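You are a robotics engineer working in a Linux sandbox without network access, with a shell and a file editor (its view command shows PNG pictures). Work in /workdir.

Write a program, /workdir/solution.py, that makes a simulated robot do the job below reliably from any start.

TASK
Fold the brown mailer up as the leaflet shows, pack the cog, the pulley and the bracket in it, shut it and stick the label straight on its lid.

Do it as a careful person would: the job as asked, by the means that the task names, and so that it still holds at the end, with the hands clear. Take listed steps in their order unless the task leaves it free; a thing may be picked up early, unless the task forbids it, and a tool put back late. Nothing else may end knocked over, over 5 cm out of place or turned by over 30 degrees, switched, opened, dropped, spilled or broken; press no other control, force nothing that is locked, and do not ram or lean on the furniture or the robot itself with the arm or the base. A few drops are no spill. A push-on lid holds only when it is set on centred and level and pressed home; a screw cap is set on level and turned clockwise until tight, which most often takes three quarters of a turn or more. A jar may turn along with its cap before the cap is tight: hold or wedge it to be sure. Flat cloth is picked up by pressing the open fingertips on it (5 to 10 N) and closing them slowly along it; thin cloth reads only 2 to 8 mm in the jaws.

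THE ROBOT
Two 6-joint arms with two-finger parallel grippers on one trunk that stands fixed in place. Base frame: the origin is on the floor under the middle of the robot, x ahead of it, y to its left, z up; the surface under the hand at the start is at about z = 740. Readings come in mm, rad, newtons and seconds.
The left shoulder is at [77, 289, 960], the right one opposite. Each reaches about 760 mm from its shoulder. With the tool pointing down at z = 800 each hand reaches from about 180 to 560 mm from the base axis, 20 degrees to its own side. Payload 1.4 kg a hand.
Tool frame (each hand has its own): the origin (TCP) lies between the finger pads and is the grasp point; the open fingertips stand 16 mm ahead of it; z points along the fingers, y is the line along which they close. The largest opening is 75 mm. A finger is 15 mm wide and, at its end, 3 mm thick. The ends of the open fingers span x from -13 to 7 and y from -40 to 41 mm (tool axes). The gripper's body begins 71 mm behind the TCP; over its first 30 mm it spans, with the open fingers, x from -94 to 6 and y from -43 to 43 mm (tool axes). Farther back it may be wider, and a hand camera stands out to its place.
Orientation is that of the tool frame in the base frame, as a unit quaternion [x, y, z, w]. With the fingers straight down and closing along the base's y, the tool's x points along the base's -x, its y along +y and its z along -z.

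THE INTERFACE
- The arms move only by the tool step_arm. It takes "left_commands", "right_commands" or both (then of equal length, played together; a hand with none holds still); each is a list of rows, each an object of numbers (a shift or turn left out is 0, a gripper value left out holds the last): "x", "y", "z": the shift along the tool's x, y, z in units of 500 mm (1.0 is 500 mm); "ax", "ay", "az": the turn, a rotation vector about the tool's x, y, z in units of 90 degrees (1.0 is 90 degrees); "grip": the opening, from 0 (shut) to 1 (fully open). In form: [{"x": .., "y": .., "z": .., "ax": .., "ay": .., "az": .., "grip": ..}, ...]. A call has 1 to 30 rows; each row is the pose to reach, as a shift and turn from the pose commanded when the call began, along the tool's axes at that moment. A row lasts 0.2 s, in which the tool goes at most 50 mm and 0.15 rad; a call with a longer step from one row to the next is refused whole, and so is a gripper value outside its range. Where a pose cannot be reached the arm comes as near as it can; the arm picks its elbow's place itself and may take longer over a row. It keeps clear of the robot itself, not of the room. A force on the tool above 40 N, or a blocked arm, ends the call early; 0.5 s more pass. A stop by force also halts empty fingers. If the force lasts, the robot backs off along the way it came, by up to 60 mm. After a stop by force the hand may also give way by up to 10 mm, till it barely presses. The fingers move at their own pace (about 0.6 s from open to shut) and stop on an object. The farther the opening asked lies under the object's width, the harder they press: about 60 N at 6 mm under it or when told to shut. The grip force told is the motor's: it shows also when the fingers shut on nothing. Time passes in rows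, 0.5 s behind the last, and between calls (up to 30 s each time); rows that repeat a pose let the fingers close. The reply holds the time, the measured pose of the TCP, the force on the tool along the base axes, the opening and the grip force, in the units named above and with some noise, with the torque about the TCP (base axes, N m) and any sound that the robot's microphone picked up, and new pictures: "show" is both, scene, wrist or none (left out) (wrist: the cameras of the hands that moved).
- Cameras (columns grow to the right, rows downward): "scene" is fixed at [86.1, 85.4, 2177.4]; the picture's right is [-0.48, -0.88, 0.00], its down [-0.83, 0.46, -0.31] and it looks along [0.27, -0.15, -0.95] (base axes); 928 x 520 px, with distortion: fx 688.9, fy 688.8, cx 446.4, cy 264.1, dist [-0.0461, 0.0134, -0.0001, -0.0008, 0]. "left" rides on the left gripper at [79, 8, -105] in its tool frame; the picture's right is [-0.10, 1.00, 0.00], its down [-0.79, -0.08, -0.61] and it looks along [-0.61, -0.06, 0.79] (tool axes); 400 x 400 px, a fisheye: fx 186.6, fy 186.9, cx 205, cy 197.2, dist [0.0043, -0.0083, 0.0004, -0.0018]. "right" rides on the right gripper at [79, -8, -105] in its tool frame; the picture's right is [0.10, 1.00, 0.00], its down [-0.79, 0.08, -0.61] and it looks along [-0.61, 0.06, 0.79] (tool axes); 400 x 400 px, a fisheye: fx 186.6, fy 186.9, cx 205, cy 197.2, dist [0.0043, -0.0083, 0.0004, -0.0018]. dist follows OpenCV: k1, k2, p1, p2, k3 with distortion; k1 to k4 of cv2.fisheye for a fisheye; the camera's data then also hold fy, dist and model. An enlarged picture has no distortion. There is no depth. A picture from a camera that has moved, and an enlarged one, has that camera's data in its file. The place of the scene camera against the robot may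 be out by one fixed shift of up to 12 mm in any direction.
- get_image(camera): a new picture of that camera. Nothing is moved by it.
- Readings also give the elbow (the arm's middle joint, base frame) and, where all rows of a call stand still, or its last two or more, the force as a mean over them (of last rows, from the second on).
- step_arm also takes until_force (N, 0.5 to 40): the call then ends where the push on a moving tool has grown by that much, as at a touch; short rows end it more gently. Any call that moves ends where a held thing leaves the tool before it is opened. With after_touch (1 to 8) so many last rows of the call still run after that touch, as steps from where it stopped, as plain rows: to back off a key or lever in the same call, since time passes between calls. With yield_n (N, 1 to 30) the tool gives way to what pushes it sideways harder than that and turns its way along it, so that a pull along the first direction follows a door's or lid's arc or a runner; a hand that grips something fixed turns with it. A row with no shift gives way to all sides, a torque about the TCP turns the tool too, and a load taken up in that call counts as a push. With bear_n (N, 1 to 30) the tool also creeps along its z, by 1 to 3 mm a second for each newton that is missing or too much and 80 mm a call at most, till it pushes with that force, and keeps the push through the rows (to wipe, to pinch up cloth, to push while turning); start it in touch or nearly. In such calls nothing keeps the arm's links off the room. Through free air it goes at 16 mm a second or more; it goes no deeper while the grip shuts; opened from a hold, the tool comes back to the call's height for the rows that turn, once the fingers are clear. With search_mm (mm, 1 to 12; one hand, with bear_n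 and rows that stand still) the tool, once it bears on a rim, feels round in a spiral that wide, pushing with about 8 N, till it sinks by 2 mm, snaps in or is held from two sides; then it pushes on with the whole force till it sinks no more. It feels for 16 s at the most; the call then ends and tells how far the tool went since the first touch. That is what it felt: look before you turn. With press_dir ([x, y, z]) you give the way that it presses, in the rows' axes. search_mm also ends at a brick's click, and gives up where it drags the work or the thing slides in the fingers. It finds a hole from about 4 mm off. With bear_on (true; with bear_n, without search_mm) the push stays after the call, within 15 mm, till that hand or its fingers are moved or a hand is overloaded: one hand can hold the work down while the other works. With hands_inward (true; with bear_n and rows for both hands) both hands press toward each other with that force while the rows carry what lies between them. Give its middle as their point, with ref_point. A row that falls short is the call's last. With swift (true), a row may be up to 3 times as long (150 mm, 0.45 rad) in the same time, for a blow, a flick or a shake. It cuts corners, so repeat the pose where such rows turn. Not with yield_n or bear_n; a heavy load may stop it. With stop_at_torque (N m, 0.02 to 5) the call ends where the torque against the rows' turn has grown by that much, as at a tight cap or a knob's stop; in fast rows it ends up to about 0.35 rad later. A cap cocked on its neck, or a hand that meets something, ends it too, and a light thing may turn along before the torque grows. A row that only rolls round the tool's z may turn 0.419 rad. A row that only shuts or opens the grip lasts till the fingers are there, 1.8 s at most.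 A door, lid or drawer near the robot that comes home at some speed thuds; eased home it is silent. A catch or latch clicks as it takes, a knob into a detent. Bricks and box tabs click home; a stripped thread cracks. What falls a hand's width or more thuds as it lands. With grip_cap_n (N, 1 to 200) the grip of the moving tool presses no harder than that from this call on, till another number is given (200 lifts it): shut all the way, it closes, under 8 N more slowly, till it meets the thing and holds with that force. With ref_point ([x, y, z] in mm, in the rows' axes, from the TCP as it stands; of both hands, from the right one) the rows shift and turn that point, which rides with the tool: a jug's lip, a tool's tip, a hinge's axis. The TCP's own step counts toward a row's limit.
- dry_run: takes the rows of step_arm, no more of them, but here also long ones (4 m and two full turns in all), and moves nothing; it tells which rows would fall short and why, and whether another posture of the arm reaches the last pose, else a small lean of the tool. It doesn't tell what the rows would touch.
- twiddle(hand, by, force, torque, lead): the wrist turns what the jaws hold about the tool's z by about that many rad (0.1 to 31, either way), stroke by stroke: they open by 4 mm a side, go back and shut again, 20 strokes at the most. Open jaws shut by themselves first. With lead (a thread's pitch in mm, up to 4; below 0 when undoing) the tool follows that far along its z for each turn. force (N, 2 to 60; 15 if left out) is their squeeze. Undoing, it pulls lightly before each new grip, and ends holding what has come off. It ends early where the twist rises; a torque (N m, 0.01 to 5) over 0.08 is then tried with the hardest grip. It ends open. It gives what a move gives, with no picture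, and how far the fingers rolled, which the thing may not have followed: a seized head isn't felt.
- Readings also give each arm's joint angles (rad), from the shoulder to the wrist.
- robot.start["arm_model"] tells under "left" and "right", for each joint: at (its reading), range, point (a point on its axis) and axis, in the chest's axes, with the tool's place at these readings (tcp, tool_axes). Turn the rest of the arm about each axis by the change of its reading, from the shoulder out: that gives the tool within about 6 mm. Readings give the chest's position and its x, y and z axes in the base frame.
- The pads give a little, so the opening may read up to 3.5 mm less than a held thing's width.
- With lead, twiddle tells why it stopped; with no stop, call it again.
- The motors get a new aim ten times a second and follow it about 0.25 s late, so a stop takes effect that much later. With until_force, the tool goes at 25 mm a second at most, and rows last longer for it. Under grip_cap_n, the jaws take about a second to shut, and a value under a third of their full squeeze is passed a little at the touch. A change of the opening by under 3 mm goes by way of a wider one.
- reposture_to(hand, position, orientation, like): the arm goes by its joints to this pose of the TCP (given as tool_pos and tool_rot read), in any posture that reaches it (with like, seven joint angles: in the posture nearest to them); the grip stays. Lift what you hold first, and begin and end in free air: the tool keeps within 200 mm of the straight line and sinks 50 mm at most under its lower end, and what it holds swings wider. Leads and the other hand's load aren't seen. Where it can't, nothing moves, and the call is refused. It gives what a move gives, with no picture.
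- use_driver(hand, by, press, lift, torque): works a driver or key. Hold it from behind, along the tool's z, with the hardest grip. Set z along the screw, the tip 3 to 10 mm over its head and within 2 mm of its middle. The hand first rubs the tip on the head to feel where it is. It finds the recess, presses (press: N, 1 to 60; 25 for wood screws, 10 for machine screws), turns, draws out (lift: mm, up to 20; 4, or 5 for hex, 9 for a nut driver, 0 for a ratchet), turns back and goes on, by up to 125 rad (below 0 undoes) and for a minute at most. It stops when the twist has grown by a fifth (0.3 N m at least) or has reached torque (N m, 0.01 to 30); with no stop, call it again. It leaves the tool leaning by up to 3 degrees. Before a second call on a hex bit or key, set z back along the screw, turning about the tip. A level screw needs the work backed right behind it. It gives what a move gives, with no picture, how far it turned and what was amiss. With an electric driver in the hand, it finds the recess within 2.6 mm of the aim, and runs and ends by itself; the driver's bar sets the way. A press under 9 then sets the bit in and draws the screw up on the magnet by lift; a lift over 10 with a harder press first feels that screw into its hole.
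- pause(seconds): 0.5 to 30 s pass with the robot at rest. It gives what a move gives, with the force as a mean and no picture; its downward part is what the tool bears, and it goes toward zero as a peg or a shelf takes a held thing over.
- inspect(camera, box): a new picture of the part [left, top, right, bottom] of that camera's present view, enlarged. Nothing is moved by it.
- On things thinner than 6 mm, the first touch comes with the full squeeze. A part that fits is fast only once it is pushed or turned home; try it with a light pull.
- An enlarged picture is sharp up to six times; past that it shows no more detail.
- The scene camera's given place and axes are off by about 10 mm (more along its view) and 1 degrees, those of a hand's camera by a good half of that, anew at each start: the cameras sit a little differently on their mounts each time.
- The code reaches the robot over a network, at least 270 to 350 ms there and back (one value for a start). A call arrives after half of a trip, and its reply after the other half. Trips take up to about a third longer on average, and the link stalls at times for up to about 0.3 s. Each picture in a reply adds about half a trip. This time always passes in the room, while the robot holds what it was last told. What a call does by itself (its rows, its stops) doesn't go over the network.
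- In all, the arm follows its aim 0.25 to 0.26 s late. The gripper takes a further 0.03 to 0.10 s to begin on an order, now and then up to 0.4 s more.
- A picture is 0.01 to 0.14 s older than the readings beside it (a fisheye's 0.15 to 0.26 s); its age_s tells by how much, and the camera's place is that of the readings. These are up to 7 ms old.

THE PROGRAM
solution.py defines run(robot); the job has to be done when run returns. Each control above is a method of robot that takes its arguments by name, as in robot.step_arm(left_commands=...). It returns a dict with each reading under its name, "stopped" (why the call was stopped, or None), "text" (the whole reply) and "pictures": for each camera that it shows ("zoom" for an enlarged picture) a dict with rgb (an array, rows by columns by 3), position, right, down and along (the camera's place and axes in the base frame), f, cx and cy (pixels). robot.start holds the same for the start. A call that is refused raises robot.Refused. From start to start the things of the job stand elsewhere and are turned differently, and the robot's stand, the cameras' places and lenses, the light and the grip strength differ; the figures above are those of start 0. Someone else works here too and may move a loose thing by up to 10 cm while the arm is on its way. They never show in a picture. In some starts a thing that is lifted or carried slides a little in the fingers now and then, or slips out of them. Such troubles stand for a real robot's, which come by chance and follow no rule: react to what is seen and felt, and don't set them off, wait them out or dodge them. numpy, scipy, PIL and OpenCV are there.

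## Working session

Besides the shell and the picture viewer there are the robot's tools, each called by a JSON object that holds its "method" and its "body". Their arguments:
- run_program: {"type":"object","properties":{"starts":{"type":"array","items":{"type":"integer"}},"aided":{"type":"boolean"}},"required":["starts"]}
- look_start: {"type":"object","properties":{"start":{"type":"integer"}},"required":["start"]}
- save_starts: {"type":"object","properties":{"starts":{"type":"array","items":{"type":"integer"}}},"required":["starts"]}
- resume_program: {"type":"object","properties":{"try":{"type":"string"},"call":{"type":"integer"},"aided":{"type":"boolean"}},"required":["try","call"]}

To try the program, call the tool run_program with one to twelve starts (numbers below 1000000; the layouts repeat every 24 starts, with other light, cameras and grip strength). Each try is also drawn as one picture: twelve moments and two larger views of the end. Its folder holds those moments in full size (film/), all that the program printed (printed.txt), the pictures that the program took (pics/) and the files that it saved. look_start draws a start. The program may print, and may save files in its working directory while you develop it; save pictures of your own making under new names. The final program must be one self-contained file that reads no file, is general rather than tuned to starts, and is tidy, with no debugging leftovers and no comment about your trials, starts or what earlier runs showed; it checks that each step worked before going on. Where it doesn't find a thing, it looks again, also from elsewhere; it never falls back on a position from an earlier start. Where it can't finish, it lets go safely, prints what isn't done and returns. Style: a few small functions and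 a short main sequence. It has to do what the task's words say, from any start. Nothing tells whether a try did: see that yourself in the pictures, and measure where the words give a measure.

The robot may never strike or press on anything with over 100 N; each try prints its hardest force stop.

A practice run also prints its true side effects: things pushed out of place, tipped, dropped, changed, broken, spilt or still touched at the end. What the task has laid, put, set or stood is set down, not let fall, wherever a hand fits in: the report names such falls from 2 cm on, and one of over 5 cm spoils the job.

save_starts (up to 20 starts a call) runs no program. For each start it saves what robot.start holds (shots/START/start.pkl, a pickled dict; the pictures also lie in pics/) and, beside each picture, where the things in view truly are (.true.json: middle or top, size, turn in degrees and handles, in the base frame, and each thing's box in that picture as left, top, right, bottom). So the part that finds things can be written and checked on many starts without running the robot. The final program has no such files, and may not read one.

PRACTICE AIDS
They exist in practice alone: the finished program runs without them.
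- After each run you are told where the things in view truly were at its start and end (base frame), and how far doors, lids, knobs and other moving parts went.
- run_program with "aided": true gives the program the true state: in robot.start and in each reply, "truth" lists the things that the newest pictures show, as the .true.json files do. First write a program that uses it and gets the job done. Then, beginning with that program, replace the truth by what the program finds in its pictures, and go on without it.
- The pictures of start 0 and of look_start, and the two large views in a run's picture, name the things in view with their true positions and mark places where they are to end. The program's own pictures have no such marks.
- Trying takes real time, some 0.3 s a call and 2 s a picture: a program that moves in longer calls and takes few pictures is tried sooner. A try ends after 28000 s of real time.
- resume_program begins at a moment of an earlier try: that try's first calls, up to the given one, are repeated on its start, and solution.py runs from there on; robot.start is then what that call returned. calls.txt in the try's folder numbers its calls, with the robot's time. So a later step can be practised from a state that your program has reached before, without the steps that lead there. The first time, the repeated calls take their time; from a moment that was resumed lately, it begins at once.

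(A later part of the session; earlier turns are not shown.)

```bash
cd /workdir; cat dev/label.py; cat dev/main.py
```

```text
from shut import *

# ---------------------------------------------------------------- the label
LABEL = raised(both_halves([(30, -40), (30, 40)]))
FEEDER_AREA = planar(500, -380, 0, TABLE + 75)
LABEL_SPOT = vec(21, 2, 71)     # the label's middle on the lid (box frame)
PINCH = vec(0, -28, 0)          # where the label is held (its own frame)
LIP = vec(0, -13, 0)            # where it bends up from the feeder


def spot_label(view, near, radius, yaws, least=0.8):
    """The pose of the label within the plane of a pose near it, or None."""
    chart, light = Chart(view, near, radius, 0.8), view.rgb.min(-1)
    pale = chart.of((view.chroma().sum(-1) < 0.42) & (light > 0.6 * np.percentile(chart.of(light), 97)))
    pale = cv2.morphologyEx(pale, cv2.MORPH_CLOSE, np.ones((9, 9)))
    score = np.where(pale > 0.5, 1, -chart.of(0.3 + 0.7 * (view.rgb[..., 0] > 75)))
    pose = chart.match(score, [LABEL], near, yaws)[0]
    pose, mean = chart.match(score, [LABEL], pose, np.arange(-3, 3.1, 0.5))
    spot_label.mean = mean  #D
    return pose if mean > least else None


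def fit_label(view, pose):
    """Refine the label's pose, its height too, by its edges in a close view."""
    points, outward = map(raised, rim(LABEL[:, :2], 3))
    light, x = np.log(cv2.GaussianBlur(view.rgb[..., 2], (0, 0), 0.6) + 150), np.zeros(6)
    def placed(x):
        return pose @ nudge(x * vec(8, 8, 8, .02, .02, .05))
    pixel = np.ptp(view.project(apply(pose, LABEL)), axis=0).max() / 90
    for reach in pixel * vec(4, 3, 2, 2):
        at, normals = across(view, apply(placed(x), points), np.cross(outward, EZ) @ pose[:3, :3].T)
        found = at + normals * step_along(light, at, normals, round(reach), max(1, round(pixel)))[0][:, None]
        def errors(x):
            return np.r_[np.sum((view.project(apply(placed(x), points)) - found) * normals, 1) / (0.3 * pixel), x]
        fit = least_squares(errors, x, loss='cauchy')
        x = fit.x
    fit_label.share = np.mean(np.abs(fit.fun) < 2)  #D
    return placed(x) if np.mean(np.abs(fit.fun) < 2) > 0.7 else pose


def feeder_places(view):
    """The two places that are most like a dark block with the table's wood all round it."""
    chart, warmth, light = Chart(view, FEEDER_AREA, 380, 4), view.chroma().sum(-1), view.rgb[..., 0]
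    dark, wood = chart.of((light < 100) & (warmth < 0.3)), chart.of((light > 70) & (warmth > 0.3))
    inner, outer = (cv2.blur(image, (size, size), borderType=cv2.BORDER_CONSTANT)
                    for image, size in ((0.5 * dark - wood, 27), (wood, 61)))
    score = inner + 1.5 * outer
    for _ in range(2):
        best = chart.points.reshape(-1, 3)[score.argmax()]
        score[np.linalg.norm(chart.points - best, axis=-1) < 130] = 0
        yield frame(p=best)


def find_label(rig):
    """Find the label that juts out from the top of its feeder, from above or else with the right hand's camera."""
    for feeder in feeder_places(rig.scene_view()):
        near = apply(feeder, raised(circle(145)))
        label = spot_label(rig.scene_view(near), feeder, 145, range(0, 180, 4))
        if label is None and feeder[0, 3] > 300:
            rig.jump(rig.right, posture((min(480, feeder[0, 3] - 50), max(-480, feeder[1, 3]), TABLE + 190), 180, 10))
            label = spot_label(rig.hand_view(rig.right, near), feeder, 145, range(0, 180, 4))
            park(rig, rig.right)
        if label is not None:
            break
    require(label is not None, 'the label is not on its feeder')
    label = label if (inverse(label) @ feeder)[1, 3] > 0 else label @ planar(0, 0, 180)
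    note('found', 'label', label, spot_label.mean)  #D
    return label


def offered(dip, height=0.0):
    """The label with its far edge over its place on the lid, and its near end raised by dip (box frame)."""
    return shift(*LABEL_SPOT + (0, 40, 1 + height)) @ frame(turn(EX, -dip)) @ shift(0, -40, 0)


def take_label(box, hand, label, wary):
    """Pinch the label's free end and peel it off; if wary, only when the hand's camera sees it too.
    Gives the fingertips' pose in the label's frame, or None."""
    def rating(dip, slant, roll):
        grasp = pointing(PINCH, 90 + slant, 0, roll)
        taking, laying = label @ about(PINCH, EX, -dip) @ grasp, box.pose @ offered(30) @ grasp
        least = min(ease(hand, T, []) for T in (taking, taking @ shift(0, 0, -40), laying))
        return least - dip / 100 - abs(slant - 15) / 200
    ways = [(dip, slant, roll) for dip in (35, 45, 55) for slant in range(-30, 46, 15) for roll in (90, -90)]
    dip, slant, roll = max(ways, key=lambda way: rating(*way))
    note('label way', dip, slant, roll, rating(dip, slant, roll))  #D
    rig, grasp = box.rig, pointing(PINCH, 90 + slant, 0, roll)
    pose = label @ about(PINCH, EX, -dip) @ grasp
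    rig.move(hand, Step(grip=44))
    rig.jump(hand, shift(0, 0, 60) @ pose @ shift(0, 0, -45))
    rig.move(hand, pose @ shift(0, 0, -45))
    view = rig.hand_view(hand, apply(label, raised(circle(75))))
    seen = spot_label(view, label, 90, range(-12, 13, 4))
    seen = fit_label(view, seen) if seen is not None else None if wary else label
    note('close look', None if seen is None else ((inverse(label) @ seen)[:3, 3], yaw_of(inverse(label) @ seen), getattr(fit_label, 'share', 0)), spot_label.mean)  #D
    if seen is None or distance(seen, label) > 20:
        rise(rig, hand)
        return None
    label = planar(*seen[:2, 3], yaw_of(seen), seen[2, 3])
    pose = label @ about(LIP, EX, -dip) @ grasp
    rig.move(hand, label @ about(PINCH, EX, -dip) @ grasp, Step(), Step(pose, 14), Step(grip=4), *SHUT, speed=40)
    rig.move(hand, *(shift(*label[:3, :3] @ (0, 0.25 * z, z)) @ pose for z in (45, 100)), speed=40)
    return about(PINCH, EX, 4) @ grasp


def lay_label(box, hand, helper, grasp):
    """Set the label's far edge on the lid, hold it there with the other hand, and draw the fingers out from its near end."""
    def held(dip, height=0.0, bend=0.0):
        return offered(dip, height) @ about(PINCH, EX, -bend) @ grasp
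    box.move(hand, shift(150, 20, 0) @ held(38, 50), held(34, 20))
    box.rig.settle(hand)
    expected = hand.pose @ inverse(grasp)
    seen = spot_label(box.rig.scene_view(apply(expected, raised(circle(90)))), expected, 90, range(-30, 31, 4), 0.55)
    note('in hand', None if seen is None else ((inverse(expected) @ seen)[:2, 3], yaw_of(inverse(expected) @ seen)), spot_label.mean)  #D
    if seen is None:
        return False
    grasp = inverse(seen) @ hand.goal
    box.look()
    box.move(helper, Step(grip=0))
    box.rig.jump(helper, box.pose @ for_hand(helper, shift(140, 0, 90) @ fingertip(0, 26)))
    box.move_both({hand: [held(34, 12)], helper: [shift(10, 0, 35) @ fingertip(0, 26)]})
    box.move(hand, held(33), held(18, 0, 15), speed=40)
    box.press(helper, fingertip(0, 26), 0, 4)
    low = held(13, 0, 20)
    box.move(hand, low, Step(grip=10), Step(), shift(5, -12, 3) @ low, shift(20, -40, 8) @ low, speed=35)
    box.move(hand, shift(130, -10, 70) @ held(13, 0, 35), shift(210, -10, 90) @ held(13, 0, 35))
    box.release(helper, 14)
    return True


def fingertip(x, y):
    """The left hand's pose (given as for the right) that presses on this point of the stuck label."""
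    return posture((LABEL_SPOT + (x, y, 0)) * (-1, 1, 1), 0, 30, 0, (6, 0, 0))


def dab_label(box, hand):
    """Press the label on, row by row from its far end."""
    spots = [(x, y) for y, side in zip((33, 16, 0, -16, -33), (1, -1, 1, -1, 1)) for x in (-21 * side, 0, 21 * side)]
    for x, y in spots:
        pose, above = fingertip(x, y), shift(0, 0, 14 - 0.12 * y) @ fingertip(x, y)
        box.move(hand, above, pose, Step(push=-4 * EZ), Step(), Step(push=FREE), above, speed=70)


def check_label(box, hand):
    """See that the label lies straight in its place, from above or else with the hand's camera."""
    place = box.pose @ shift(*LABEL_SPOT)
    near = apply(place, raised(circle(90)))
    for look in (lambda: box.rig.scene_view(near), lambda: box.rig.hand_view(hand, near)):
        label = spot_label(look(), place, 90, range(-30, 31, 4), 0.7)
        note('on lid', None if label is None else ((inverse(place) @ label)[:2, 3], yaw_of(inverse(place) @ label)), spot_label.mean)  #D
        if label is not None and is_near(label, place):
            return
    raise Failed('the label does not lie straight on the lid')


def stick_label(box):
    rig = box.rig
    for attempt in attempts('the label does not come off its feeder', 4):
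        box.look()
        grasp = take_label(box, rig.right, find_label(rig), attempt < 2)
        laid = grasp is not None and lay_label(box, rig.right, rig.left, grasp)
        park(rig, rig.right)
        if laid:
            break
    box.look()
    dab_label(box, rig.left)
    box.move(rig.left, posture((60, -20, 130), 0, 25), Step(posture((170, -40, 150), -20, 10), OPEN))
    box.look()
    check_label(box, rig.left)
    park(rig, rig.left)
from label import *

# ---------------------------------------------------------------- the job
def find_blank(rig):
    view, middle = rig.scene_view(), table_pose(470, 0)
    chart = Chart(view, middle, 500, 5)
    blank, mean = chart.match(chart.of(card_map(view, middle)), faces_of({}), middle, range(0, 360, 3))
    require(mean > 0.6, 'the flat mailer is not to be seen')
    return blank


def measure(box, count):
    for _ in attempts('the flat mailer cannot be measured'):
        try:
            box.pose = calibrate(box.rig, find_blank(box.rig), count)
            note('G', box.pose)  #D
            return
        except Failed as trouble:
            note(trouble)  #D
            print(f'Looking again: {trouble}.')


def survey(box):
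    rig = box.rig
    for hand in rig.hands:
        park(rig, hand)
    measure(box, 6)
    box.table = Table(rig.scene_view(), box.pose, find_parts(rig, PARTS).values(), find_label(rig))
    note('table', box.table.front, box.table.left, box.table.flat[:2, 3], box.table.upright[:2, 3])  #D


def lay_out(box):
    """Clear the parts out of the way and slide the flat blank to where both hands reach it well."""
    make_ready(box.rig, list(PARTS), box.table)
    bring_blank(box, box.table.flat)
    for hand in box.rig.hands:
        rise(box.rig, hand)
    measure(box, len(VIEWPOINTS))
    make_ready(box.rig, list(PARTS), box.table)


def crease_walls(box):
    for hand in box.rig.hands:
        beside(box, hand)
    box.folds = dict.fromkeys(box.folds, 0.0)
    box.look()
    start_walls(box)
    carry(box, box.rig.left, box.table.upright)
    box.look()


def raise_walls(box):
    repeat('the front wall does not stay up', overbend_front, box)
    repeat('the back wall does not stay up', overbend_back, box)
    leave_handle(box, box.rig.left)
    box.move(box.rig.left, posture((200, -20, 130), -90, 20))
    box.look()


def right_side(box):
    make_side(box, box.rig.right, box.rig.left)
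    box.look(front=86, back=88)


def left_side(box):
    make_side(box, box.rig.left, box.rig.right)
    box.look(front=88, back=88)
    seat_side(box, box.rig.right)
    for hand in box.rig.hands:
        rise(box.rig, hand)


def let_go(rig):
    """Set down what the hands hold, open them and take them out of the way."""
    for hand in rig.hands:
        try:
            rig.move(hand, Step(push=FREE), speed=60)
            if hand.opening > hand.grip + 4:
                low = shift(0, 0, min(0, TABLE + 8 - hand.goal[2, 3])) @ hand.goal
                rig.move(hand, low, speed=40, loose=False, until_force=6)
            rig.move(hand, Step(grip=min(OPEN, hand.opening + 20)), Step(), Step())
            rig.move(hand, hand.goal @ shift(0, 0, -70), speed=60)
            rise(rig, hand)
        except (Failed, rig.robot.Refused) as trouble:
            print(f'The {hand.name} hand stays where it is: {trouble}.')


JOB = (
    (survey, 'finding the things'),
    (lay_out, 'laying the flat mailer ready'),
    (crease_walls, 'creasing the front and back walls'),
    (raise_walls, 'standing them up'),
    (right_side, 'rolling and locking the right wall'),
    (left_side, 'rolling and locking the left wall'),
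    (pack, 'packing the pulley, the cog and the bracket'),
    (fold_flaps, 'folding the flaps of the lid'),
    (shut_lid, 'shutting the lid'),
    (stick_label, 'sticking the label on'),
)


def run(robot):
    box = Mailer(Rig(robot))
    for i, (step, _) in enumerate(JOB):
        try:
            step(box)
        except (Failed, robot.Refused) as trouble:
            let_go(box.rig)
            print(f'Stopped because {trouble}. Not done: {"; ".join(what for _, what in JOB[i:])}.')
            return
    print('The mailer is folded, packed, shut and labelled.')
PHASES = [step for step, _ in JOB]  #D
```

```bash
cd /workdir; cat dev/cam.py dev/box.py; cat t71.py t64.py
```

```text
from box import *

# ---------------------------------------------------------------- pictures
class View:
    """A picture with its lens and the pose of its camera."""

    def __init__(self, picture, pose=None):
        self.rgb = picture['rgb'].astype(np.float32)
        self.focal = vec(picture['f'], picture.get('fy', picture['f']))
        self.centre = vec(picture['cx'], picture['cy'])
        self.dist = np.asarray(picture.get('dist', np.zeros(5)), float)
        self.fisheye = picture.get('model') == 'fisheye'
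        axes = np.column_stack([picture[k] for k in ('right', 'down', 'along')])
        self.pose = frame(Rot.from_matrix(axes).as_matrix(), picture['position']) if pose is None else pose

    def project(self, points):
        p = apply(inverse(self.pose), points)
        k = self.dist
        if self.fisheye:
            r = np.hypot(p[..., 0], p[..., 1]) + 1e-9
            a = np.arctan2(r, p[..., 2])
            a2 = np.minimum(a * a, 1.8)
            xy = p[..., :2] * (a * (1 + a2 * (k[0] + a2 * (k[1] + a2 * (k[2] + a2 * k[3])))) / r)[..., None]
        else:
            x, y = p[..., 0] / p[..., 2], p[..., 1] / p[..., 2]
            r2 = np.minimum(x * x + y * y, 3.0)
            s = 1 + r2 * (k[0] + r2 * (k[1] + r2 * k[4]))
            xy = np.stack([x * s + 2 * k[2] * x * y + k[3] * (r2 + 2 * x * x),
                           y * s + k[2] * (r2 + 2 * y * y) + 2 * k[3] * x * y], -1)
        return xy * self.focal + self.centre

    def holds(self, pixels, margin=3):
        size = vec(*self.rgb.shape[1::-1])
        inside = np.all((pixels >= margin) & (pixels <= size - 1 - margin), -1)
        if self.fisheye:
            inside &= np.linalg.norm(pixels - self.centre, axis=-1) < size[0] / 2 - margin
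        return inside

    def chroma(self, blur=0.8):
        log = np.log(cv2.GaussianBlur(self.rgb, (0, 0), blur) + 4)
        return log[..., :2] - log[..., 1:]


def sample(image, pixels):
    return cv2.remap(image, np.float32(pixels), None, cv2.INTER_LINEAR, borderMode=cv2.BORDER_REPLICATE)


def across(view, points, along):
    """Pixels of points on an edge, and the picture's directions across it."""
    at = view.project(points)
    t = view.project(points + 0.5 * along) - at
    return at, unit(np.column_stack([t[:, 1], -t[:, 0]]) + 1e-9)


def step_along(score, at, normals, reach, width):
    """Where along each line a score map falls from high to low, and how clearly."""
    s = np.arange(-reach - width, reach + width + 0.01, 0.5)
    total = np.cumsum(sample(score, at[:, None] + normals[:, None] * s[None, :, None]), 1)
    w = int(2 * width)
    drop = (2 * total[:, w:-w] - total[:, :-2 * w] - total[:, 2 * w:]) / w
    return peak(drop, s[w:-w] + 0.25)


def peak(rows, s):
    i = np.clip(rows.argmax(1), 1, rows.shape[1] - 2)
    a, b, c = (rows[np.arange(len(rows)), i + d] for d in (-1, 0, 1))
    shift = np.clip(0.5 * (a - c) / np.minimum(a - 2 * b + c, -1e-9), -1, 1)
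    return s[i] + shift * (s[1] - s[0]), np.where((b >= a) & (b >= c), b, 0.0)


def sharpest(view, at, normals, reach):
    """Where along each line the colour changes most, and by how much."""
    s = np.arange(-reach - 1, reach + 1.01, 0.5)
    line = sample(view.rgb, at[:, None] + normals[:, None] * s[None, :, None])
    change = np.linalg.norm(line[:, 4:] - line[:, :-4], axis=2) / (np.linalg.norm(line.mean(1), axis=1)[:, None] + 20)
    return peak(change, s[2:-2])


class Chart:
    """A picture laid on a square patch of a plane."""

    def __init__(self, view, plane, radius, cell):
        self.plane, self.cell, self.middle = plane, cell, int(radius / cell)
        ticks = np.arange(-self.middle, self.middle + 1) * cell
        self.points = apply(plane, np.stack(np.meshgrid(ticks, ticks, 0), -1)[:, :, 0])
        self.pixels = view.project(self.points)
        self.seen = view.holds(self.pixels)
        self.eye = apply(inverse(plane), view.pose[:3, 3])

    def of(self, image):
        return sample(np.float32(image), self.pixels) * self.seen

    def cells(self, points):
        rays = apply(inverse(self.plane), points) - self.eye
        return (self.eye - rays * self.eye[2] / rays[..., 2:])[..., :2] / self.cell + self.middle

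    def cover(self, faces, pose):
        return paint([self.cells(apply(pose, face)) for face in faces], self.seen.shape)

    def match(self, score, faces, pose, yaws, pull=0.0):
        """Turn a body by one of these angles and shift it along the plane to where it covers the best score.
        Gives that pose and the mean score. Each mm and degree away from the given pose costs pull."""
        best = (-np.inf, pose)
        for yaw in yaws:
            turned = pose @ frame(turn(EZ, yaw))
            polygons = [self.cells(apply(turned, face)) for face in faces]
            corner = np.floor(np.vstack(polygons).min(0))
            stencil = paint([p - corner for p in polygons], np.int32(np.vstack(polygons).max(0) - corner + 2)[::-1])
            pad = max(stencil.shape) // 2
            means = cv2.matchTemplate(np.pad(score, pad), np.float32(stencil / stencil.sum()), cv2.TM_CCORR)
            shifts = (np.dstack(np.indices(means.shape)[::-1]) - pad - corner) * self.cell
            means = means - pull * (np.linalg.norm(shifts, axis=-1) + abs(yaw))
            if means.max() > best[0]:
                best = means.max(), frame(p=self.plane[:3, :2] @ shifts.reshape(-1, 2)[means.argmax()]) @ turned
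        return best[::-1]


def card_map(view, pose):
    """1 where the picture shows card, -1 where it shows the table's wood, 0 elsewhere. Both are to be seen round pose.
    The wood is the redder of the two, and the only one so bright that its red may clip."""
    red, yellow = np.moveaxis(view.chroma(), -1, 0)
    hue, warmth, chart = red - 0.6 * yellow, red + yellow, Chart(view, pose, 280, 3)
    light = cv2.GaussianBlur(view.rgb[..., 0], (0, 0), 0.8)
    near = (chart.of(warmth) > 0.25) & (chart.of(light) > 70)
    unclipped = chart.of(hue)[near & (chart.of(light) < 240)]
    if len(unclipped) < 200:
        return np.zeros_like(hue)
    hue = np.where(light > 243, np.maximum(hue, np.percentile(unclipped, 15) + 0.09), hue)
    hues = chart.of(hue)[near]
    card, wood = np.percentile(hues, (4, 90))
    for _ in range(4):
        card, wood = np.median(hues[hues < (card + wood) / 2]), np.median(hues[hues >= (card + wood) / 2])
    excess = (card + wood) / 2 - hue
    warm = (warmth > 0.62 * np.median(chart.of(warmth)[near])) & (np.abs(excess) < 0.2) & (light > 30)
    return np.float32(np.clip(excess / (0.3 * (wood - card)), -1, 1) * warm)


def outline_in(view, card, pose, folds, reach):
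    """The mailer's outline against the table: for each point its panel, its place on the flat blank, the pixel where
    it shows within reach of where it should, and the direction across the edge there."""
    frames = [pose @ T for T in panel_frames(folds).values()]
    rims = [(i, points + z * EZ, outward) for i, (points, outward) in enumerate(RIMS.values()) for z in (0, CARD)]
    shown = [across(view, apply(frames[i], points), np.cross(EZ, outward) @ frames[i][:3, :3].T)
             for i, points, outward in rims]
    polygons = [at for at, _ in shown] if view.fisheye else [view.project(apply(pose, face)) for face in faces_of(folds)]
    mask = np.float32(paint(polygons, card.shape))
    panels = np.concatenate([np.full(len(points), i) for i, points, _ in rims] * 2)
    points, at = np.vstack([points for _, points, _ in rims] * 2), np.vstack([at for at, _ in shown] * 2)
    normals = np.vstack([sign * n for sign in (1, -1) for _, n in shown])
    beyond = sample(mask, at[:, None] + normals[:, None] * np.linspace(1.7, reach + 4, 8)[None, :, None])
    offset, clear = step_along(card, at, normals, reach, max(3, reach // 2))
    found = at + normals * offset[:, None]
    if reach <= 4:
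        offset, change = sharpest(view, found, normals, 1.5)
        found = found + normals * (offset * (change > 0))[:, None]
    good = (beyond.max(1) < 0.5) & (clear > 1.15) & view.holds(found, 6)
    return panels[good], points[good], found[good], normals[good]


def outline_errors(view, outline, pose, folds):
    panels, points, found, normals = outline
    frames = np.array(list(panel_frames(folds).values()))[panels]
    points = np.einsum('nij,nj->ni', frames[:, :3, :3], points) + frames[:, :3, 3]
    return np.sum((view.project(apply(pose, points)) - found) * normals, 1)


def fit_outline(view, card, state, x, reaches):
    """Adjust x, which counts in standard deviations, till the mailer's state(x), its pose and folds, fits the picture.
    Also tells how many points of its outline then agree."""
    for reach in reaches:
        outline = outline_in(view, card, *state(x), reach)
        if not len(outline[0]):
            return x, 0
        def errors(x):
            e = outline_errors(view, outline, *state(x)) / (reach / 6)
            return np.r_[np.sign(e) * np.sqrt(np.log1p(e * e)), x]
        x = least_squares(errors, x, max_nfev=6).x
    return x, np.sum(np.abs(outline_errors(view, outline, *state(x))) < reach / 2.5)


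def place_camera(view, blank):
    """Move the view's camera till the flat blank at this pose fits the picture. Tells how many points agree."""
    def state(x):
        return view.pose @ nudge(x * vec(12, 12, 12, .08, .08, .08)) @ inverse(view.pose) @ rough, {}
    card, chart = card_map(view, blank), Chart(view, blank, 380, 5)
    rough = chart.match(chart.of(card), faces_of({}), blank, range(-9, 10, 3))[0]
    x, agree = fit_outline(view, card, state, np.zeros(6), (24, 16, 12, 8, 6, 4, 3, 3))
    view.pose = blank @ inverse(state(x)[0]) @ view.pose
    return agree
from kin import *
import cv2
from scipy.optimize import least_squares

# ---------------------------------------------------------------- the mailer
# Box frame: origin on the table under the middle of the floor panel, x to the right wall, y to the lid.
CARD = 2.8
HALF_LENGTH, HALF_DEPTH, WALL = 93.2, 51.5, 68.0
EAR_FOLD, WING_FOLD, LID_FOLD, TUCK_FOLD = 89.9, 82.2, 119.5, 219.3


def mirrored(points, sx, sy):
    points = np.array(points, float) * (sx, sy)
    return points if sx * sy > 0 else points[::-1]


def both_halves(right_half):
    return np.vstack([right_half, mirrored(right_half, -1, 1)])


def cut_panels():
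    """Each panel of the flat blank: its parent, a point on its crease, the crease's axis and its outline."""
    ear = [(89.9, 54.4), (133, 54.4), (136.8, 58), (136.8, 100.9), (112.5, 115.3), (89.9, 116.9)]
    wing = [(82.2, 121.6), (91.4, 122.7), (101.2, 126.1), (111.2, 132.1), (120.9, 140), (130.5, 150.5),
            (140.4, 163.6), (140.4, 190.8), (82.2, 212.1)]
    notch = [(0, -108.2), (6, -109.3), (9.6, -113), (10.9, -119.3)]
    panels = {
        'floor': (None, None, None, both_halves([(HALF_LENGTH, -HALF_DEPTH), (HALF_LENGTH, HALF_DEPTH)])),
        'front': ('floor', (0, -HALF_DEPTH), -EX, both_halves(notch + [(90.5, -119.3), (90.5, -HALF_DEPTH)])[:-1]),
        'back': ('floor', (0, HALF_DEPTH), EX, both_halves([(90.5, HALF_DEPTH), (90.5, LID_FOLD)])),
        'lid': ('back', (0, LID_FOLD), EX, both_halves([(WING_FOLD, LID_FOLD), (WING_FOLD, TUCK_FOLD)])),
        'tuck': ('lid', (0, TUCK_FOLD), EX, both_halves(
            [(77, TUCK_FOLD), (77, 256.6), (75.4, 266), (69.8, 274.6), (61.4, 280.2), (51.6, 282.1)])),
    }
    for s, side in ((-1, 'left'), (1, 'right')):
        def add(name, parent, fold, outline, sy=1):
            panels[f'{side} {name}'] = (parent, (s * fold, 0), -s * EY, mirrored(outline, s, sy))
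        add('front ear', 'front', EAR_FOLD, ear, -1)
        add('back ear', 'back', EAR_FOLD, ear)
        add('outer', 'floor', HALF_LENGTH, [(93.2, -52.7), (161.3, -52.7), (161.3, 52.7), (93.2, 52.7)])
        add('top', f'{side} outer', 161.3, [(161.3, -49), (168.1, -48.7), (168.1, 48.7), (161.3, 49)])
        add('inner', f'{side} top', 168.1, [(168.1, -48.7), (232.5, -45.6), (232.5, -9.7), (235.4, -8.4),
                                            (235.4, 8.4), (232.5, 9.7), (232.5, 45.6), (168.1, 48.7)])
        add('wing', 'lid', WING_FOLD, wing)
    return panels


PANELS = cut_panels()


def panel_frames(folds):
    """Where each panel's flat coordinates go, in the box frame, with the creases at these angles."""
    frames = {'floor': np.eye(4)}
    for name, (parent, point, axis, _) in list(PANELS.items())[1:]:
        frames[name] = frames[parent] @ about(vec(*point, CARD / 2), axis, folds.get(name, 0.0))
    return frames


def paint(polygons, shape):
    mask = np.zeros(shape, np.uint8)
    for polygon in polygons:
        cv2.fillPoly(mask, [np.int32(np.clip(polygon, -1e4, 1e4) * 16)], 1, shift=4)
    return mask


PANEL_MAP = np.max([(i + 1) * paint([2 * panel[3] + 600], (1200, 1200)) for i, panel in enumerate(PANELS.values())], 0)


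def panel_at(points):
    """The number of the panel at each point of the flat blank, or -1 beside it."""
    cells = np.clip(np.rint(2 * points + 600), 0, 1199).astype(int)
    return PANEL_MAP[cells[:, 1], cells[:, 0]].astype(int) - 1


def rim(outline, step):
    """Points spread along a counter-clockwise outline, and their outward normals."""
    points, normals = [], []
    for a, b in zip(outline, np.roll(outline, -1, 0)):
        n = int(np.linalg.norm(b - a) / step)
        for t in (np.arange(n) + 0.5) / max(n, 1):
            points.append(a + t * (b - a))
            normals.append(unit((b[1] - a[1], a[0] - b[0])))
    return np.reshape(points, (-1, 2)), np.reshape(normals, (-1, 2))


def raised(points, z=0.0):
    return np.column_stack([points, np.full(len(points), z)])


RIMS = {name: [raised(points) for points in rim(panel[3], 5)] for name, panel in PANELS.items()}


def faces_of(folds):
    """Both faces of every panel, as polygons in the box frame."""
    return [apply(T, raised(PANELS[name][3], z)) for name, T in panel_frames(folds).items() for z in (0, CARD)]


def surroundings(pose, folds, margin=60):
    corners = apply(pose, np.vstack(faces_of(folds)))
    return np.vstack([corners + margin * way for way in (EX, -EX, EY, -EY)])
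from t64 import *
box,_=load('101_start1006','shut_lid');folds=dict(box.folds);folds.update(front=88,back=91);pose=table_pose(381,130,-90)
v=pic('107_start94',589);pose,folds,sh=Tracker(v).find(pose,folds,{});print(xyyaw(pose),sh,folds['front'],folds['back'])
v=pic('107_start94',590);pl=pose@shift(*LABEL_SPOT);l=spot_label(v,pl,90,range(-30,31,4),.6);l=fit_label(v,l);print(xyyaw(inverse(pl)@l))
ch=Chart(v,pose@shift(0,0,71),110,.33);a=np.uint8(ch.of(v.rgb[...,0])[::-1])
v=pic('107_start94',560);p,f,sh=Tracker(v).find(pose,folds,{});print(xyyaw(p),sh,f['front'],f['back'])
v=pic('107_start94',559);e=pose@offered(34,20);l=spot_label(v,e,90,range(-30,31,4),.5);print(xyyaw(inverse(e)@l),xyyaw(inverse(e)@fit_label(v,l)),v.pose[:3,3])
ch=Chart(v,e,110,.33);b=np.uint8(ch.of(v.rgb[...,0])[::-1])
cv2.imwrite('v/m.png',np.hstack([a,b])[130:540])
import sys; sys.path.insert(0,'/workdir/dev')
from lab import *
import glob
def pic(run,n):
    f=glob.glob(f'runs/{run}/pics/{n}_*.png')[0];return View({**json.load(open(f[:-3]+'json')),'rgb':cv2.imread(f)[...,::-1]})
def draw(v,pose,folds,w=400):
    im=np.uint8(v.rgb)[...,::-1].copy();p,pts,_=visible_edges(apply(inverse(pose),v.pose[:3,3]),folds)
    for u in v.project(apply(pose,folded(p,pts,folds))): cv2.circle(im,tuple(np.int32(u.round())),1,(0,255,0),-1)
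    return cv2.resize(im,(w,w),interpolation=cv2.INTER_AREA)
if __name__=='__main__':
  ims=[]
  for s,seq in ((83,[(482,{}),(487,{}),(493,{'tuck':62}),(507,{'right wing':None}),(517,{'left wing':None}),(520,{'lid':None})]),(74,[(475,{}),(480,{}),(486,{'tuck':62}),(503,{'right wing':None}),(513,{'left wing':None}),(516,{'lid':None})]),(82,[(0,{}),(0,{}),(0,{'tuck':62}),(0,{'right wing':None}),(529,{'left wing':None}),(532,{'lid':None})])):
    box,_=load(f'098_start{s}','pack');pose,folds=box.pose,box.folds
    fs=sorted(int(f.split('/')[-1].split('_')[0]) for f in glob.glob(f'runs/097_start{s}/pics/*.json') if json.load(open(f))['position'][2]>1200)
    fs=[n for n in fs if n<=seq[-1][0]][-6:]
    for n,(_,k) in zip(fs,seq):
        v=pic(f'097_start{s}',n);v.pose=box.rig.scene_error@v.pose
        folds={**folds,**{a:(b or (0 if a=='lid' else 90)) for a,b in k.items()}}
        pose,folds,sh=Tracker(v).find(pose,folds,{a:b for a,b in k.items() if b})
        print(s,n,v.rgb.shape[:2],fmt(xyyaw(pose)),{ab(a):round(folds[a]) for a in('back','lid','tuck','left wing','right wing','front')},round(sh,2))
        if n in (fs[2],fs[-1]): ims.append(draw(v,pose,folds,330))
  cv2.imwrite('v/m.png',np.hstack(ims))
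```

```bash
cd /workdir; cat dev/arm.py; cat dev/lab.py
```

```text
from cam import *
import re
from typing import NamedTuple

# ---------------------------------------------------------------- the arms
OPEN = 75.0
STIFFNESS = vec(80, 80, 80, 10, 10, 10)             # N m a radian
MOST_GIVE = 112.0                                   # mm; an arm farther from its command counts as blocked
FRICTION = vec(.004, .007, .004, .004, .004, .004)  # rad by which a joint trails its command
# Prior spread of an arm's errors: its base, joint zeros, sag under gravity, play, and the camera's mount.
ERROR_SPREAD = np.array([[4, 4, 4, .012, .015, .012], [.012, .012, .012, .04, .03, .03],
                         [0, .001, .001, .005, .005, 0], [0, 0, 0, .002, .002, 0], [6, 6, 8, .008, .008, .008]])


class Failed(Exception):
    """A step that could not be brought about."""


def require(condition, trouble):
    if not condition:
        raise Failed(trouble)


def attempts(trouble, count=3):
    """Counts the attempts at a step. A loop that uses them all up has failed."""
    yield from range(count)
    raise Failed(trouble)


def repeat(trouble, step, *arguments):
    """Take a step till it tells that it has worked."""
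    for _ in attempts(trouble):
        if step(*arguments):
            return


def gravity_torques(hand, q):
    points, axes, tips = chain(hand, q)
    centres = np.array([points[0], (points[1] + points[2]) / 2, (points[2] + points[3]) / 2, points[4], points[5],
                        apply(tips, (-44, 0, -85))])
    weights = vec(0, 1.47, 0.98, 0.47, 0.4, 0.75) * 9.81e-3
    arms = np.array([weights[j:] @ (centres[j:] - points[j]) for j in range(6)])
    return arms[:, 0] * axes[:, 1] - arms[:, 1] * axes[:, 0]


def true_tips(hand, q, errors, load=None):
    """Where the fingertips really are when the motors read q."""
    load = gravity_torques(hand, q) if load is None else load
    foot = frame(p=(60, 300 * SIDE[hand], 900))
    bent = q + errors[1] + errors[2] * load + errors[3] * np.tanh(load / 0.1)
    return foot @ nudge(errors[0]) @ inverse(foot) @ chain(hand, bent)[2]


class Step(NamedTuple):
    """A point of a path: the fingertips' pose, the jaws' opening, the push (N, base axes) and the part of the hand
    that pushes (fingertip frame). None keeps the last."""
    pose: np.ndarray = None
    grip: float = None
    push: np.ndarray = None
    part: np.ndarray = None


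FREE = np.zeros(3)
SHUT = (Step(grip=0), Step(), Step())


class Hand:
    """One arm: its calibration, its last command and its last readings. Poses are those of the fingertips."""

    def __init__(self, name, start):
        self.name, self.side = name, SIDE[name]
        self.errors = np.zeros_like(ERROR_SPREAD)
        self.read(start)
        self.lens = View(start['pictures'][name])
        self.mount = inverse(self.reading) @ self.lens.pose
        self.grip = self.opening
        self.anchor(self.q, True)

    def read(self, reply):
        def get(key):
            return reply[f'{self.name}_{key}']
        self.reading = frame(Rot.from_quat(get('tool_rot')).as_matrix(), get('tool_pos')) @ frame(p=TIP)
        self.q = solve_arm(self.name, self.reading, np.delete(get('joint angles'), 2), -1)[0]
        self.opening = get('opening')
        self.force = np.array(reply.get(f'{self.name}_mean force', get('ft_force')))  #D

    def anchor(self, q, adrift=False):
        """Take these angles as the command. After a stop it is known only roughly: the hand is adrift."""
        self.goal_q = self.command_q = q
        self.push = self.part = FREE
        self.lead, self.adrift = np.zeros(6), adrift

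    @property
    def pose(self):
        return true_tips(self.name, self.q, self.errors)

    @property
    def goal(self):
        return true_tips(self.name, self.goal_q, self.errors)

    @property
    def camera(self):
        return self.pose @ self.mount @ nudge(self.errors[4])

    def joints(self, T, q=None):
        """The motor angles at which the fingertips really are at T, and their margin to the joints' ends."""
        if q is None:
            q = solve_arm(self.name, T)[0]
        for _ in range(2):
            q, margin = solve_arm(self.name, chain(self.name, q)[2] @ inverse(true_tips(self.name, q, self.errors)) @ T, q)
        return q, margin

    def step(self, row=None):
        """The step that a planned row stands for, or the present command."""
        if row is None:
            return Step(self.goal, self.grip, self.push, self.part)
        return Step(true_tips(self.name, row[:6], self.errors), row[6], row[7:10], row[10:])

    def is_free(self):
        return not self.push.any() and self.opening < self.grip + 1 and self.goal[2, 3] > TABLE + 90

    def faces(self, pose):
        return unit(pose[:3, 3] - self.camera[:3, 3]) @ self.camera[:3, 2] > 0.6

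    def holds_card(self):
        return 1 < self.opening < 9

    def plan(self, path, speed):
        """One (motor angles, opening, push, part) a row along a path of steps, at this speed (mm a second)."""
        rows, now, q, stride = [], self.step(), self.goal_q, 0.2 * speed
        for to in path:
            to = to if isinstance(to, Step) else Step(to)
            to = Step(*(a if b is None else b for a, b in zip(now if to.push is None else now._replace(part=FREE), to)))
            now = now if now.push.any() else now._replace(part=to.part)
            strain = np.linalg.norm(to.push - now.push)
            angle = np.linalg.norm(rotvec(now.pose[:3, :3].T @ to.pose[:3, :3])) + 0.025 * strain
            length = distance(to.pose, now.pose) + 2 * strain
            n = int(max(max(length, 80 * angle) / stride, angle / 0.1, abs(to.grip - now.grip) / min(25, stride))) + 1
            for t in np.arange(1, n + 1) / n:
                q, margin = self.joints(blend(now.pose, to.pose, t), q)
                require(margin > -0.22, f'the {self.name} arm cannot reach {np.round(to.pose[:3, 3])}')
                rows.append(np.hstack([q, *(a + t * (b - a) for a, b in zip(now[1:], to[1:]))]))
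            now = to
        return rows

    def advance(self, row):
        """Take up a planned row. The command runs ahead of it by the joints' friction and by their give under the push."""
        q, self.grip, self.push, self.part = row[:6], row[6], row[7:10], row[10:]
        self.lead = np.clip(self.lead + 3 * (q - self.goal_q), -FRICTION, FRICTION)
        points, axes, tips = chain(self.name, q)
        give = self.push @ jacobian(points, axes, apply(tips, self.part))[:3] / 1000 / STIFFNESS
        give /= max(1.0, np.linalg.norm(jacobian(points, axes, apply(tips, -TIP))[:3] @ give) / MOST_GIVE)
        self.goal_q, self.command_q = q, np.clip(q + self.lead + give, Q_LOW + 0.005, Q_HIGH - 0.005)

    def commands(self, rows):
        def tcp():
            return chain(self.name, self.command_q)[2] @ frame(p=-TIP)
        origin, commands = inverse(tcp()), []
        for row in rows:
            jaws = {} if row[6] == self.grip else {'grip': float(np.clip(row[6] / OPEN, 0, 1))}
            self.advance(row)
            T = origin @ tcp()
            values = [*T[:3, 3] / 500, *rotvec(T[:3, :3]) / (np.pi / 2)]
            commands.append(dict(zip(('x', 'y', 'z', 'ax', 'ay', 'az'), map(float, values)), **jaws))
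        return commands


class Rig:
    """The robot with both hands and the scene camera, in the frame of the table."""
    jolts = 0  #D

    def __init__(self, robot):
        self.robot = robot
        self.left, self.right = self.hands = [Hand(name, robot.start) for name in HANDS]
        self.scene = View(robot.start['pictures']['scene'])
        self.scene_error, self.clicks, self.jolts = np.eye(4), 0, 0

    def take(self, reply):
        self.clicks += 'click' in reply['text']
        self.jolts += bool(reply['stopped']) and 'left the tool' not in reply['stopped']
        for hand in self.hands:
            hand.read(reply)
        return reply

    def move(self, hand, *path, **options):
        return self.move_both({hand: path}, **options)

    def move_both(self, paths, speed=150, loose=True, **options):
        """Follow one path for each hand, all ending together. Tells whether they were followed to the end.
        Where the jaws are only loose round the work, losing touch with it is no reason to stop."""
        plans = {hand: hand.plan(path, speed) for hand, path in paths.items()}
        n = max(map(len, plans.values()))
        plans = {hand: [plan[((i + 1) * len(plan) - 1) // n] for i in range(n)] for hand, plan in plans.items()}
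        first, jolts = 0, self.jolts
        while first < n:
            rows = {f'{hand.name}_commands': hand.commands(plan[first:first + 30]) for hand, plan in plans.items()}
            resting = {hand: hand.q for hand in self.hands if hand not in plans}
            reply = self.take(self.robot.step_arm(**rows, **options))
            if not reply['stopped'] and 'out of reach' not in reply['text']:
                first += 30
                continue
            first += int(re.search(r'row (\d+)', reply['stopped'] or reply['text'])[1])
            holding = {hand: [hand.step()] for hand in resting}
            for hand in self.hands:
                if reply['stopped'] or f'{hand.name} hand out of reach' in reply['text']:
                    hand.anchor(resting.get(hand, hand.q), True)
            while True:
                if not loose or self.jolts > jolts + 1 or first > n:
                    return False
                rejoining = {hand: [hand.step(plan[first - 1])] for hand, plan in plans.items()}
                if self.move_both({**holding, **rejoining}, loose=False):
                    break
                first += 1
        for hand in plans:
            if hand.adrift and hand.is_free():
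                self.reposture(hand, hand.goal)
        return True

    def reposture(self, hand, T):
        """Go through free air by the joints. Tells whether the robot found a way."""
        q = max(hand.joints(T, hand.goal_q), hand.joints(T), key=lambda way: round(way[1], 2))[0]
        tcp = chain(hand.name, q)[2] @ frame(p=-TIP)
        try:
            self.take(self.robot.reposture_to(hand=hand.name, position=tcp[:3, 3].tolist(),
                                              orientation=Rot.from_matrix(tcp[:3, :3]).as_quat().tolist(),
                                              like=np.insert(q, 2, 0).tolist()))
        except self.robot.Refused:
            note('refused')  #D
            return False
        hand.anchor(q)
        return True

    def jump(self, hand, T):
        """Go through free air, if need be after drawing the hand up and out to its own side."""
        for _ in attempts(f'the {hand.name} arm finds no way'):
            if self.reposture(hand, T):
                return
            self.move(hand, shift(*0.4 * (vec(300, 400 * hand.side, TABLE + 280) - hand.goal[:3, 3])) @ hand.goal)

    def settle(self, hand):
        """Wait till the arm has stopped swinging."""
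        for _ in range(8):
            before = hand.reading
            self.take(self.robot.pause(seconds=0.5))
            if np.linalg.norm(hand.reading - before) < 1.5:
                return

    def hand_view(self, hand, points=None):
        """A picture from a hand's camera, enlarged to these points if any are given."""
        self.settle(hand)
        hand.lens.pose = hand.reading @ hand.mount
        return self.view(hand.name, hand.lens, hand.camera @ inverse(hand.lens.pose), points)

    def scene_view(self, points=None):
        return self.view('scene', self.scene, self.scene_error, points)

    def view(self, camera, whole, error, points):
        if points is None:
            view = View(self.robot.get_image(camera=camera)['pictures'][camera])
        else:
            pixels, size = whole.project(apply(inverse(error), points)), vec(*whole.rgb.shape[1::-1])
            low = np.clip(pixels.min(0), 0, size - 30)
            box = [int(v) for v in (*low, *np.clip(pixels.max(0), low + 30, size))]
            view = View(self.robot.inspect(camera=camera, box=box)['pictures']['zoom'])
        view.pose = error @ view.pose
        return view
from shape import *
from main import *
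from exp import body_gap,table_gap,both_gaps,offset
import traceback,time
def fmt(a):
    if isinstance(a,(float,np.floating)): return f'{a:.2f}'.rstrip('0').rstrip('.') if abs(a)<10 else f'{a:.0f}'
    if isinstance(a,(tuple,list,np.ndarray)): return '('+' '.join(fmt(round(x,1) if isinstance(x,float) else x) for x in a)+')'
    return str(a)
ab=lambda k:''.join(w[0] for w in k.split()).upper() if ' ' in k else k
class Box(Mailer):
    G=np.eye(4);PEEK=False
    def expect(s,**k): pass
    def fine(s,side): pass
    def peek(s,tag,hand=None,c=(0,0,0),part=(0,0,0),**k):
        if not s.PEEK: return
        s.rig.scene_view(apply(s.pose,vec(*c)+130*np.array([(-1,-1,0),(1,1,0),(-1,1,0),(1,-1,0)])))
        if not hand: return s.S.log(' .',tag,s.S.changes())
        I=np.diag([-hand.side,1,1,1])@inverse(s.pose);f=lambda v:' '.join(f'{x:.0f}' for x in v);o=vec(*part)*(1,-hand.side,1)
        s.S.log(' .',tag,f(apply(I@hand.goal,o)),'|',f(apply(I@hand.pose,o)),'| F',f(I[:3,:3]@hand.force),'|',hand.opening,s.S.changes())
    def look(s,*a,**k):
        import inspect
        who=[f.function for f in inspect.stack(0)[1:] if f.function not in('is_bent','has_stayed')][0]+('*' if a and a[0] else '');prior=(s.pose,dict(s.folds),k)
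        try: super().look(*a,**k)
        finally:
            e='';T=None
            if any(t['name']=='brown mailer' for t in s.S.truth):
                T=s.G@true_box(s.S.truth,False);d=xyyaw(inverse(T)@s.pose);tf=true_folds(s.S.truth)
                e=('ERR '+fmt(d) if np.abs(d).max()>1.6 else '')+''.join(f' !{ab(n)}{s.folds[n]-v:+.0f}' for n,v in tf.items() if abs(s.folds[n]-v)>(5 if n in('front','back','lid') else 12))
            s.S.log(who,s.S.changes() if T is not None else fmt(xyyaw(s.pose))+' '+' '.join(f'{ab(n)}={v:.0f}' for n,v in s.folds.items() if abs(v-prior[1][n])>2.5),e,fmt(s.seen) if s.seen<.75 else '')
            v=s.rig.last;rgb=v.rgb;v.rgb=cv2.imencode('.png',np.uint8(rgb))[1];pickle.dump((who,v,prior,T,dict(s.S.folds),s.pose,s.folds),open(f'look{s.S.n}.pkl','wb'));v.rgb=rgb
class SpyRig(Rig):
    def view(s,*a):
        s.last=super().view(*a);return s.last
def runner(first='survey',last='stick_label',state=None,peek=(),extra=None,sync=False):
    def run(robot):
        n0=int(re.findall(r'state(\d+)',state)[0]) if state else 0
        S=Spy(robot,n0)
        if state:
            box,job,S.folds=pickle.load(open(state,'rb'));box.rig.robot=S;S.changes();box.table=job.get('table') or box.table
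            for h in box.rig.hands:
                if not hasattr(h,'lens'): h.lens=View(S.get_image(camera=h.name)['pictures'][h.name])
        else: box,job=Box(SpyRig(S)),{}
        box.S=S
        if sync:
            box.rig.take(S.pause(seconds=0.5))
            for h in box.rig.hands: h.anchor(h.q,True);h.grip=h.opening;box.rig.reposture(h,h.pose)
        def tell(*a):
            if a[0]=='G':
                if S.truth: box.G=a[1]@inverse(true_box(S.truth));S.log('G',fmt(xyyaw(a[1])-xyyaw(true_box(S.truth))))
            elif a[0]=='found':
                t=[t for t in S.truth if t['name']==a[1]];d=wrap(xyyaw(inverse(box.G)@a[2])-[*t[0]['centre'][:2],t[0]['yaw']])[:2+(a[1] in('bracket','label'))] if t else xyyaw(a[2])
                if np.abs(d).max()>3 or a[3]<.65: S.log('found',a[1],fmt(d),fmt(a[3]))
            else: S.log(*map(fmt,a))
        NOTES[0]=tell;names=[p.__name__ for p in PHASES];t0=time.time()
        try:
            for p in ([extra] if extra else PHASES[names.index(first):names.index(last)+1]):
                box.PEEK=p.__name__ in peek;S.stops=0;p(box)
                box.S=box.rig.robot=box.rig.last=None;pickle.dump((box,job,S.folds),open(f'state{S.n}_{p.__name__}.pkl','wb'));box.S=box.rig.robot=S
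                S.log('==',p.__name__)
        except Exception:
            S.log('FAIL',' '.join(re.sub(r'File ".*/(\w+).py", line (\d+), in',r'\1:\2',l.strip()) for l in traceback.format_exc().split('\n')[2:] if not l.startswith('    '))[-500:])
    return run
def resume(run,after,last=None,**k):
    import glob
    names=[p.__name__ for p in PHASES];first=names[min(names.index(after)+1,len(names)-1)]
    return runner(first,last or first,glob.glob(f'/workdir/runs/{run}/state*_{after}.pkl')[0],**k)
def load(run,phase):
    import glob
    return pickle.load(open(glob.glob(f'/workdir/runs/{run}/state*_{phase}.pkl')[0],'rb'))[:2]
def picture(run,n):
    """the picture of call n"""
    import glob
    t=open(f'/workdir/runs/{run}/full.txt').read();calls=[int(c) for c in re.findall(r'^#(\d+) (?:inspect|get_image)',t,re.M)]
    fs=sorted(glob.glob(f'/workdir/runs/{run}/pics/*.png'),key=lambda f:int(f.split('/')[-1].split('_')[0]))[-len(calls):];f=fs[calls.index(n)]
    return View({**json.load(open(f[:-3]+'json')),'rgb':cv2.imread(f)[...,::-1]})
def angles(run,n,hand):
    t=open(f'/workdir/runs/{run}/full.txt').read()+f'\n#{n+1} ';t=t[:t.index(f'\n#{n+1} ')]
    g=lambda k:eval(re.findall(hand.name+'_'+k+r': ([^\n]*)',t)[-1])
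    hand.read({f'{hand.name}_{k}':g(k) for k in('tool_rot','tool_pos','joint angles','opening','ft_force')})
```

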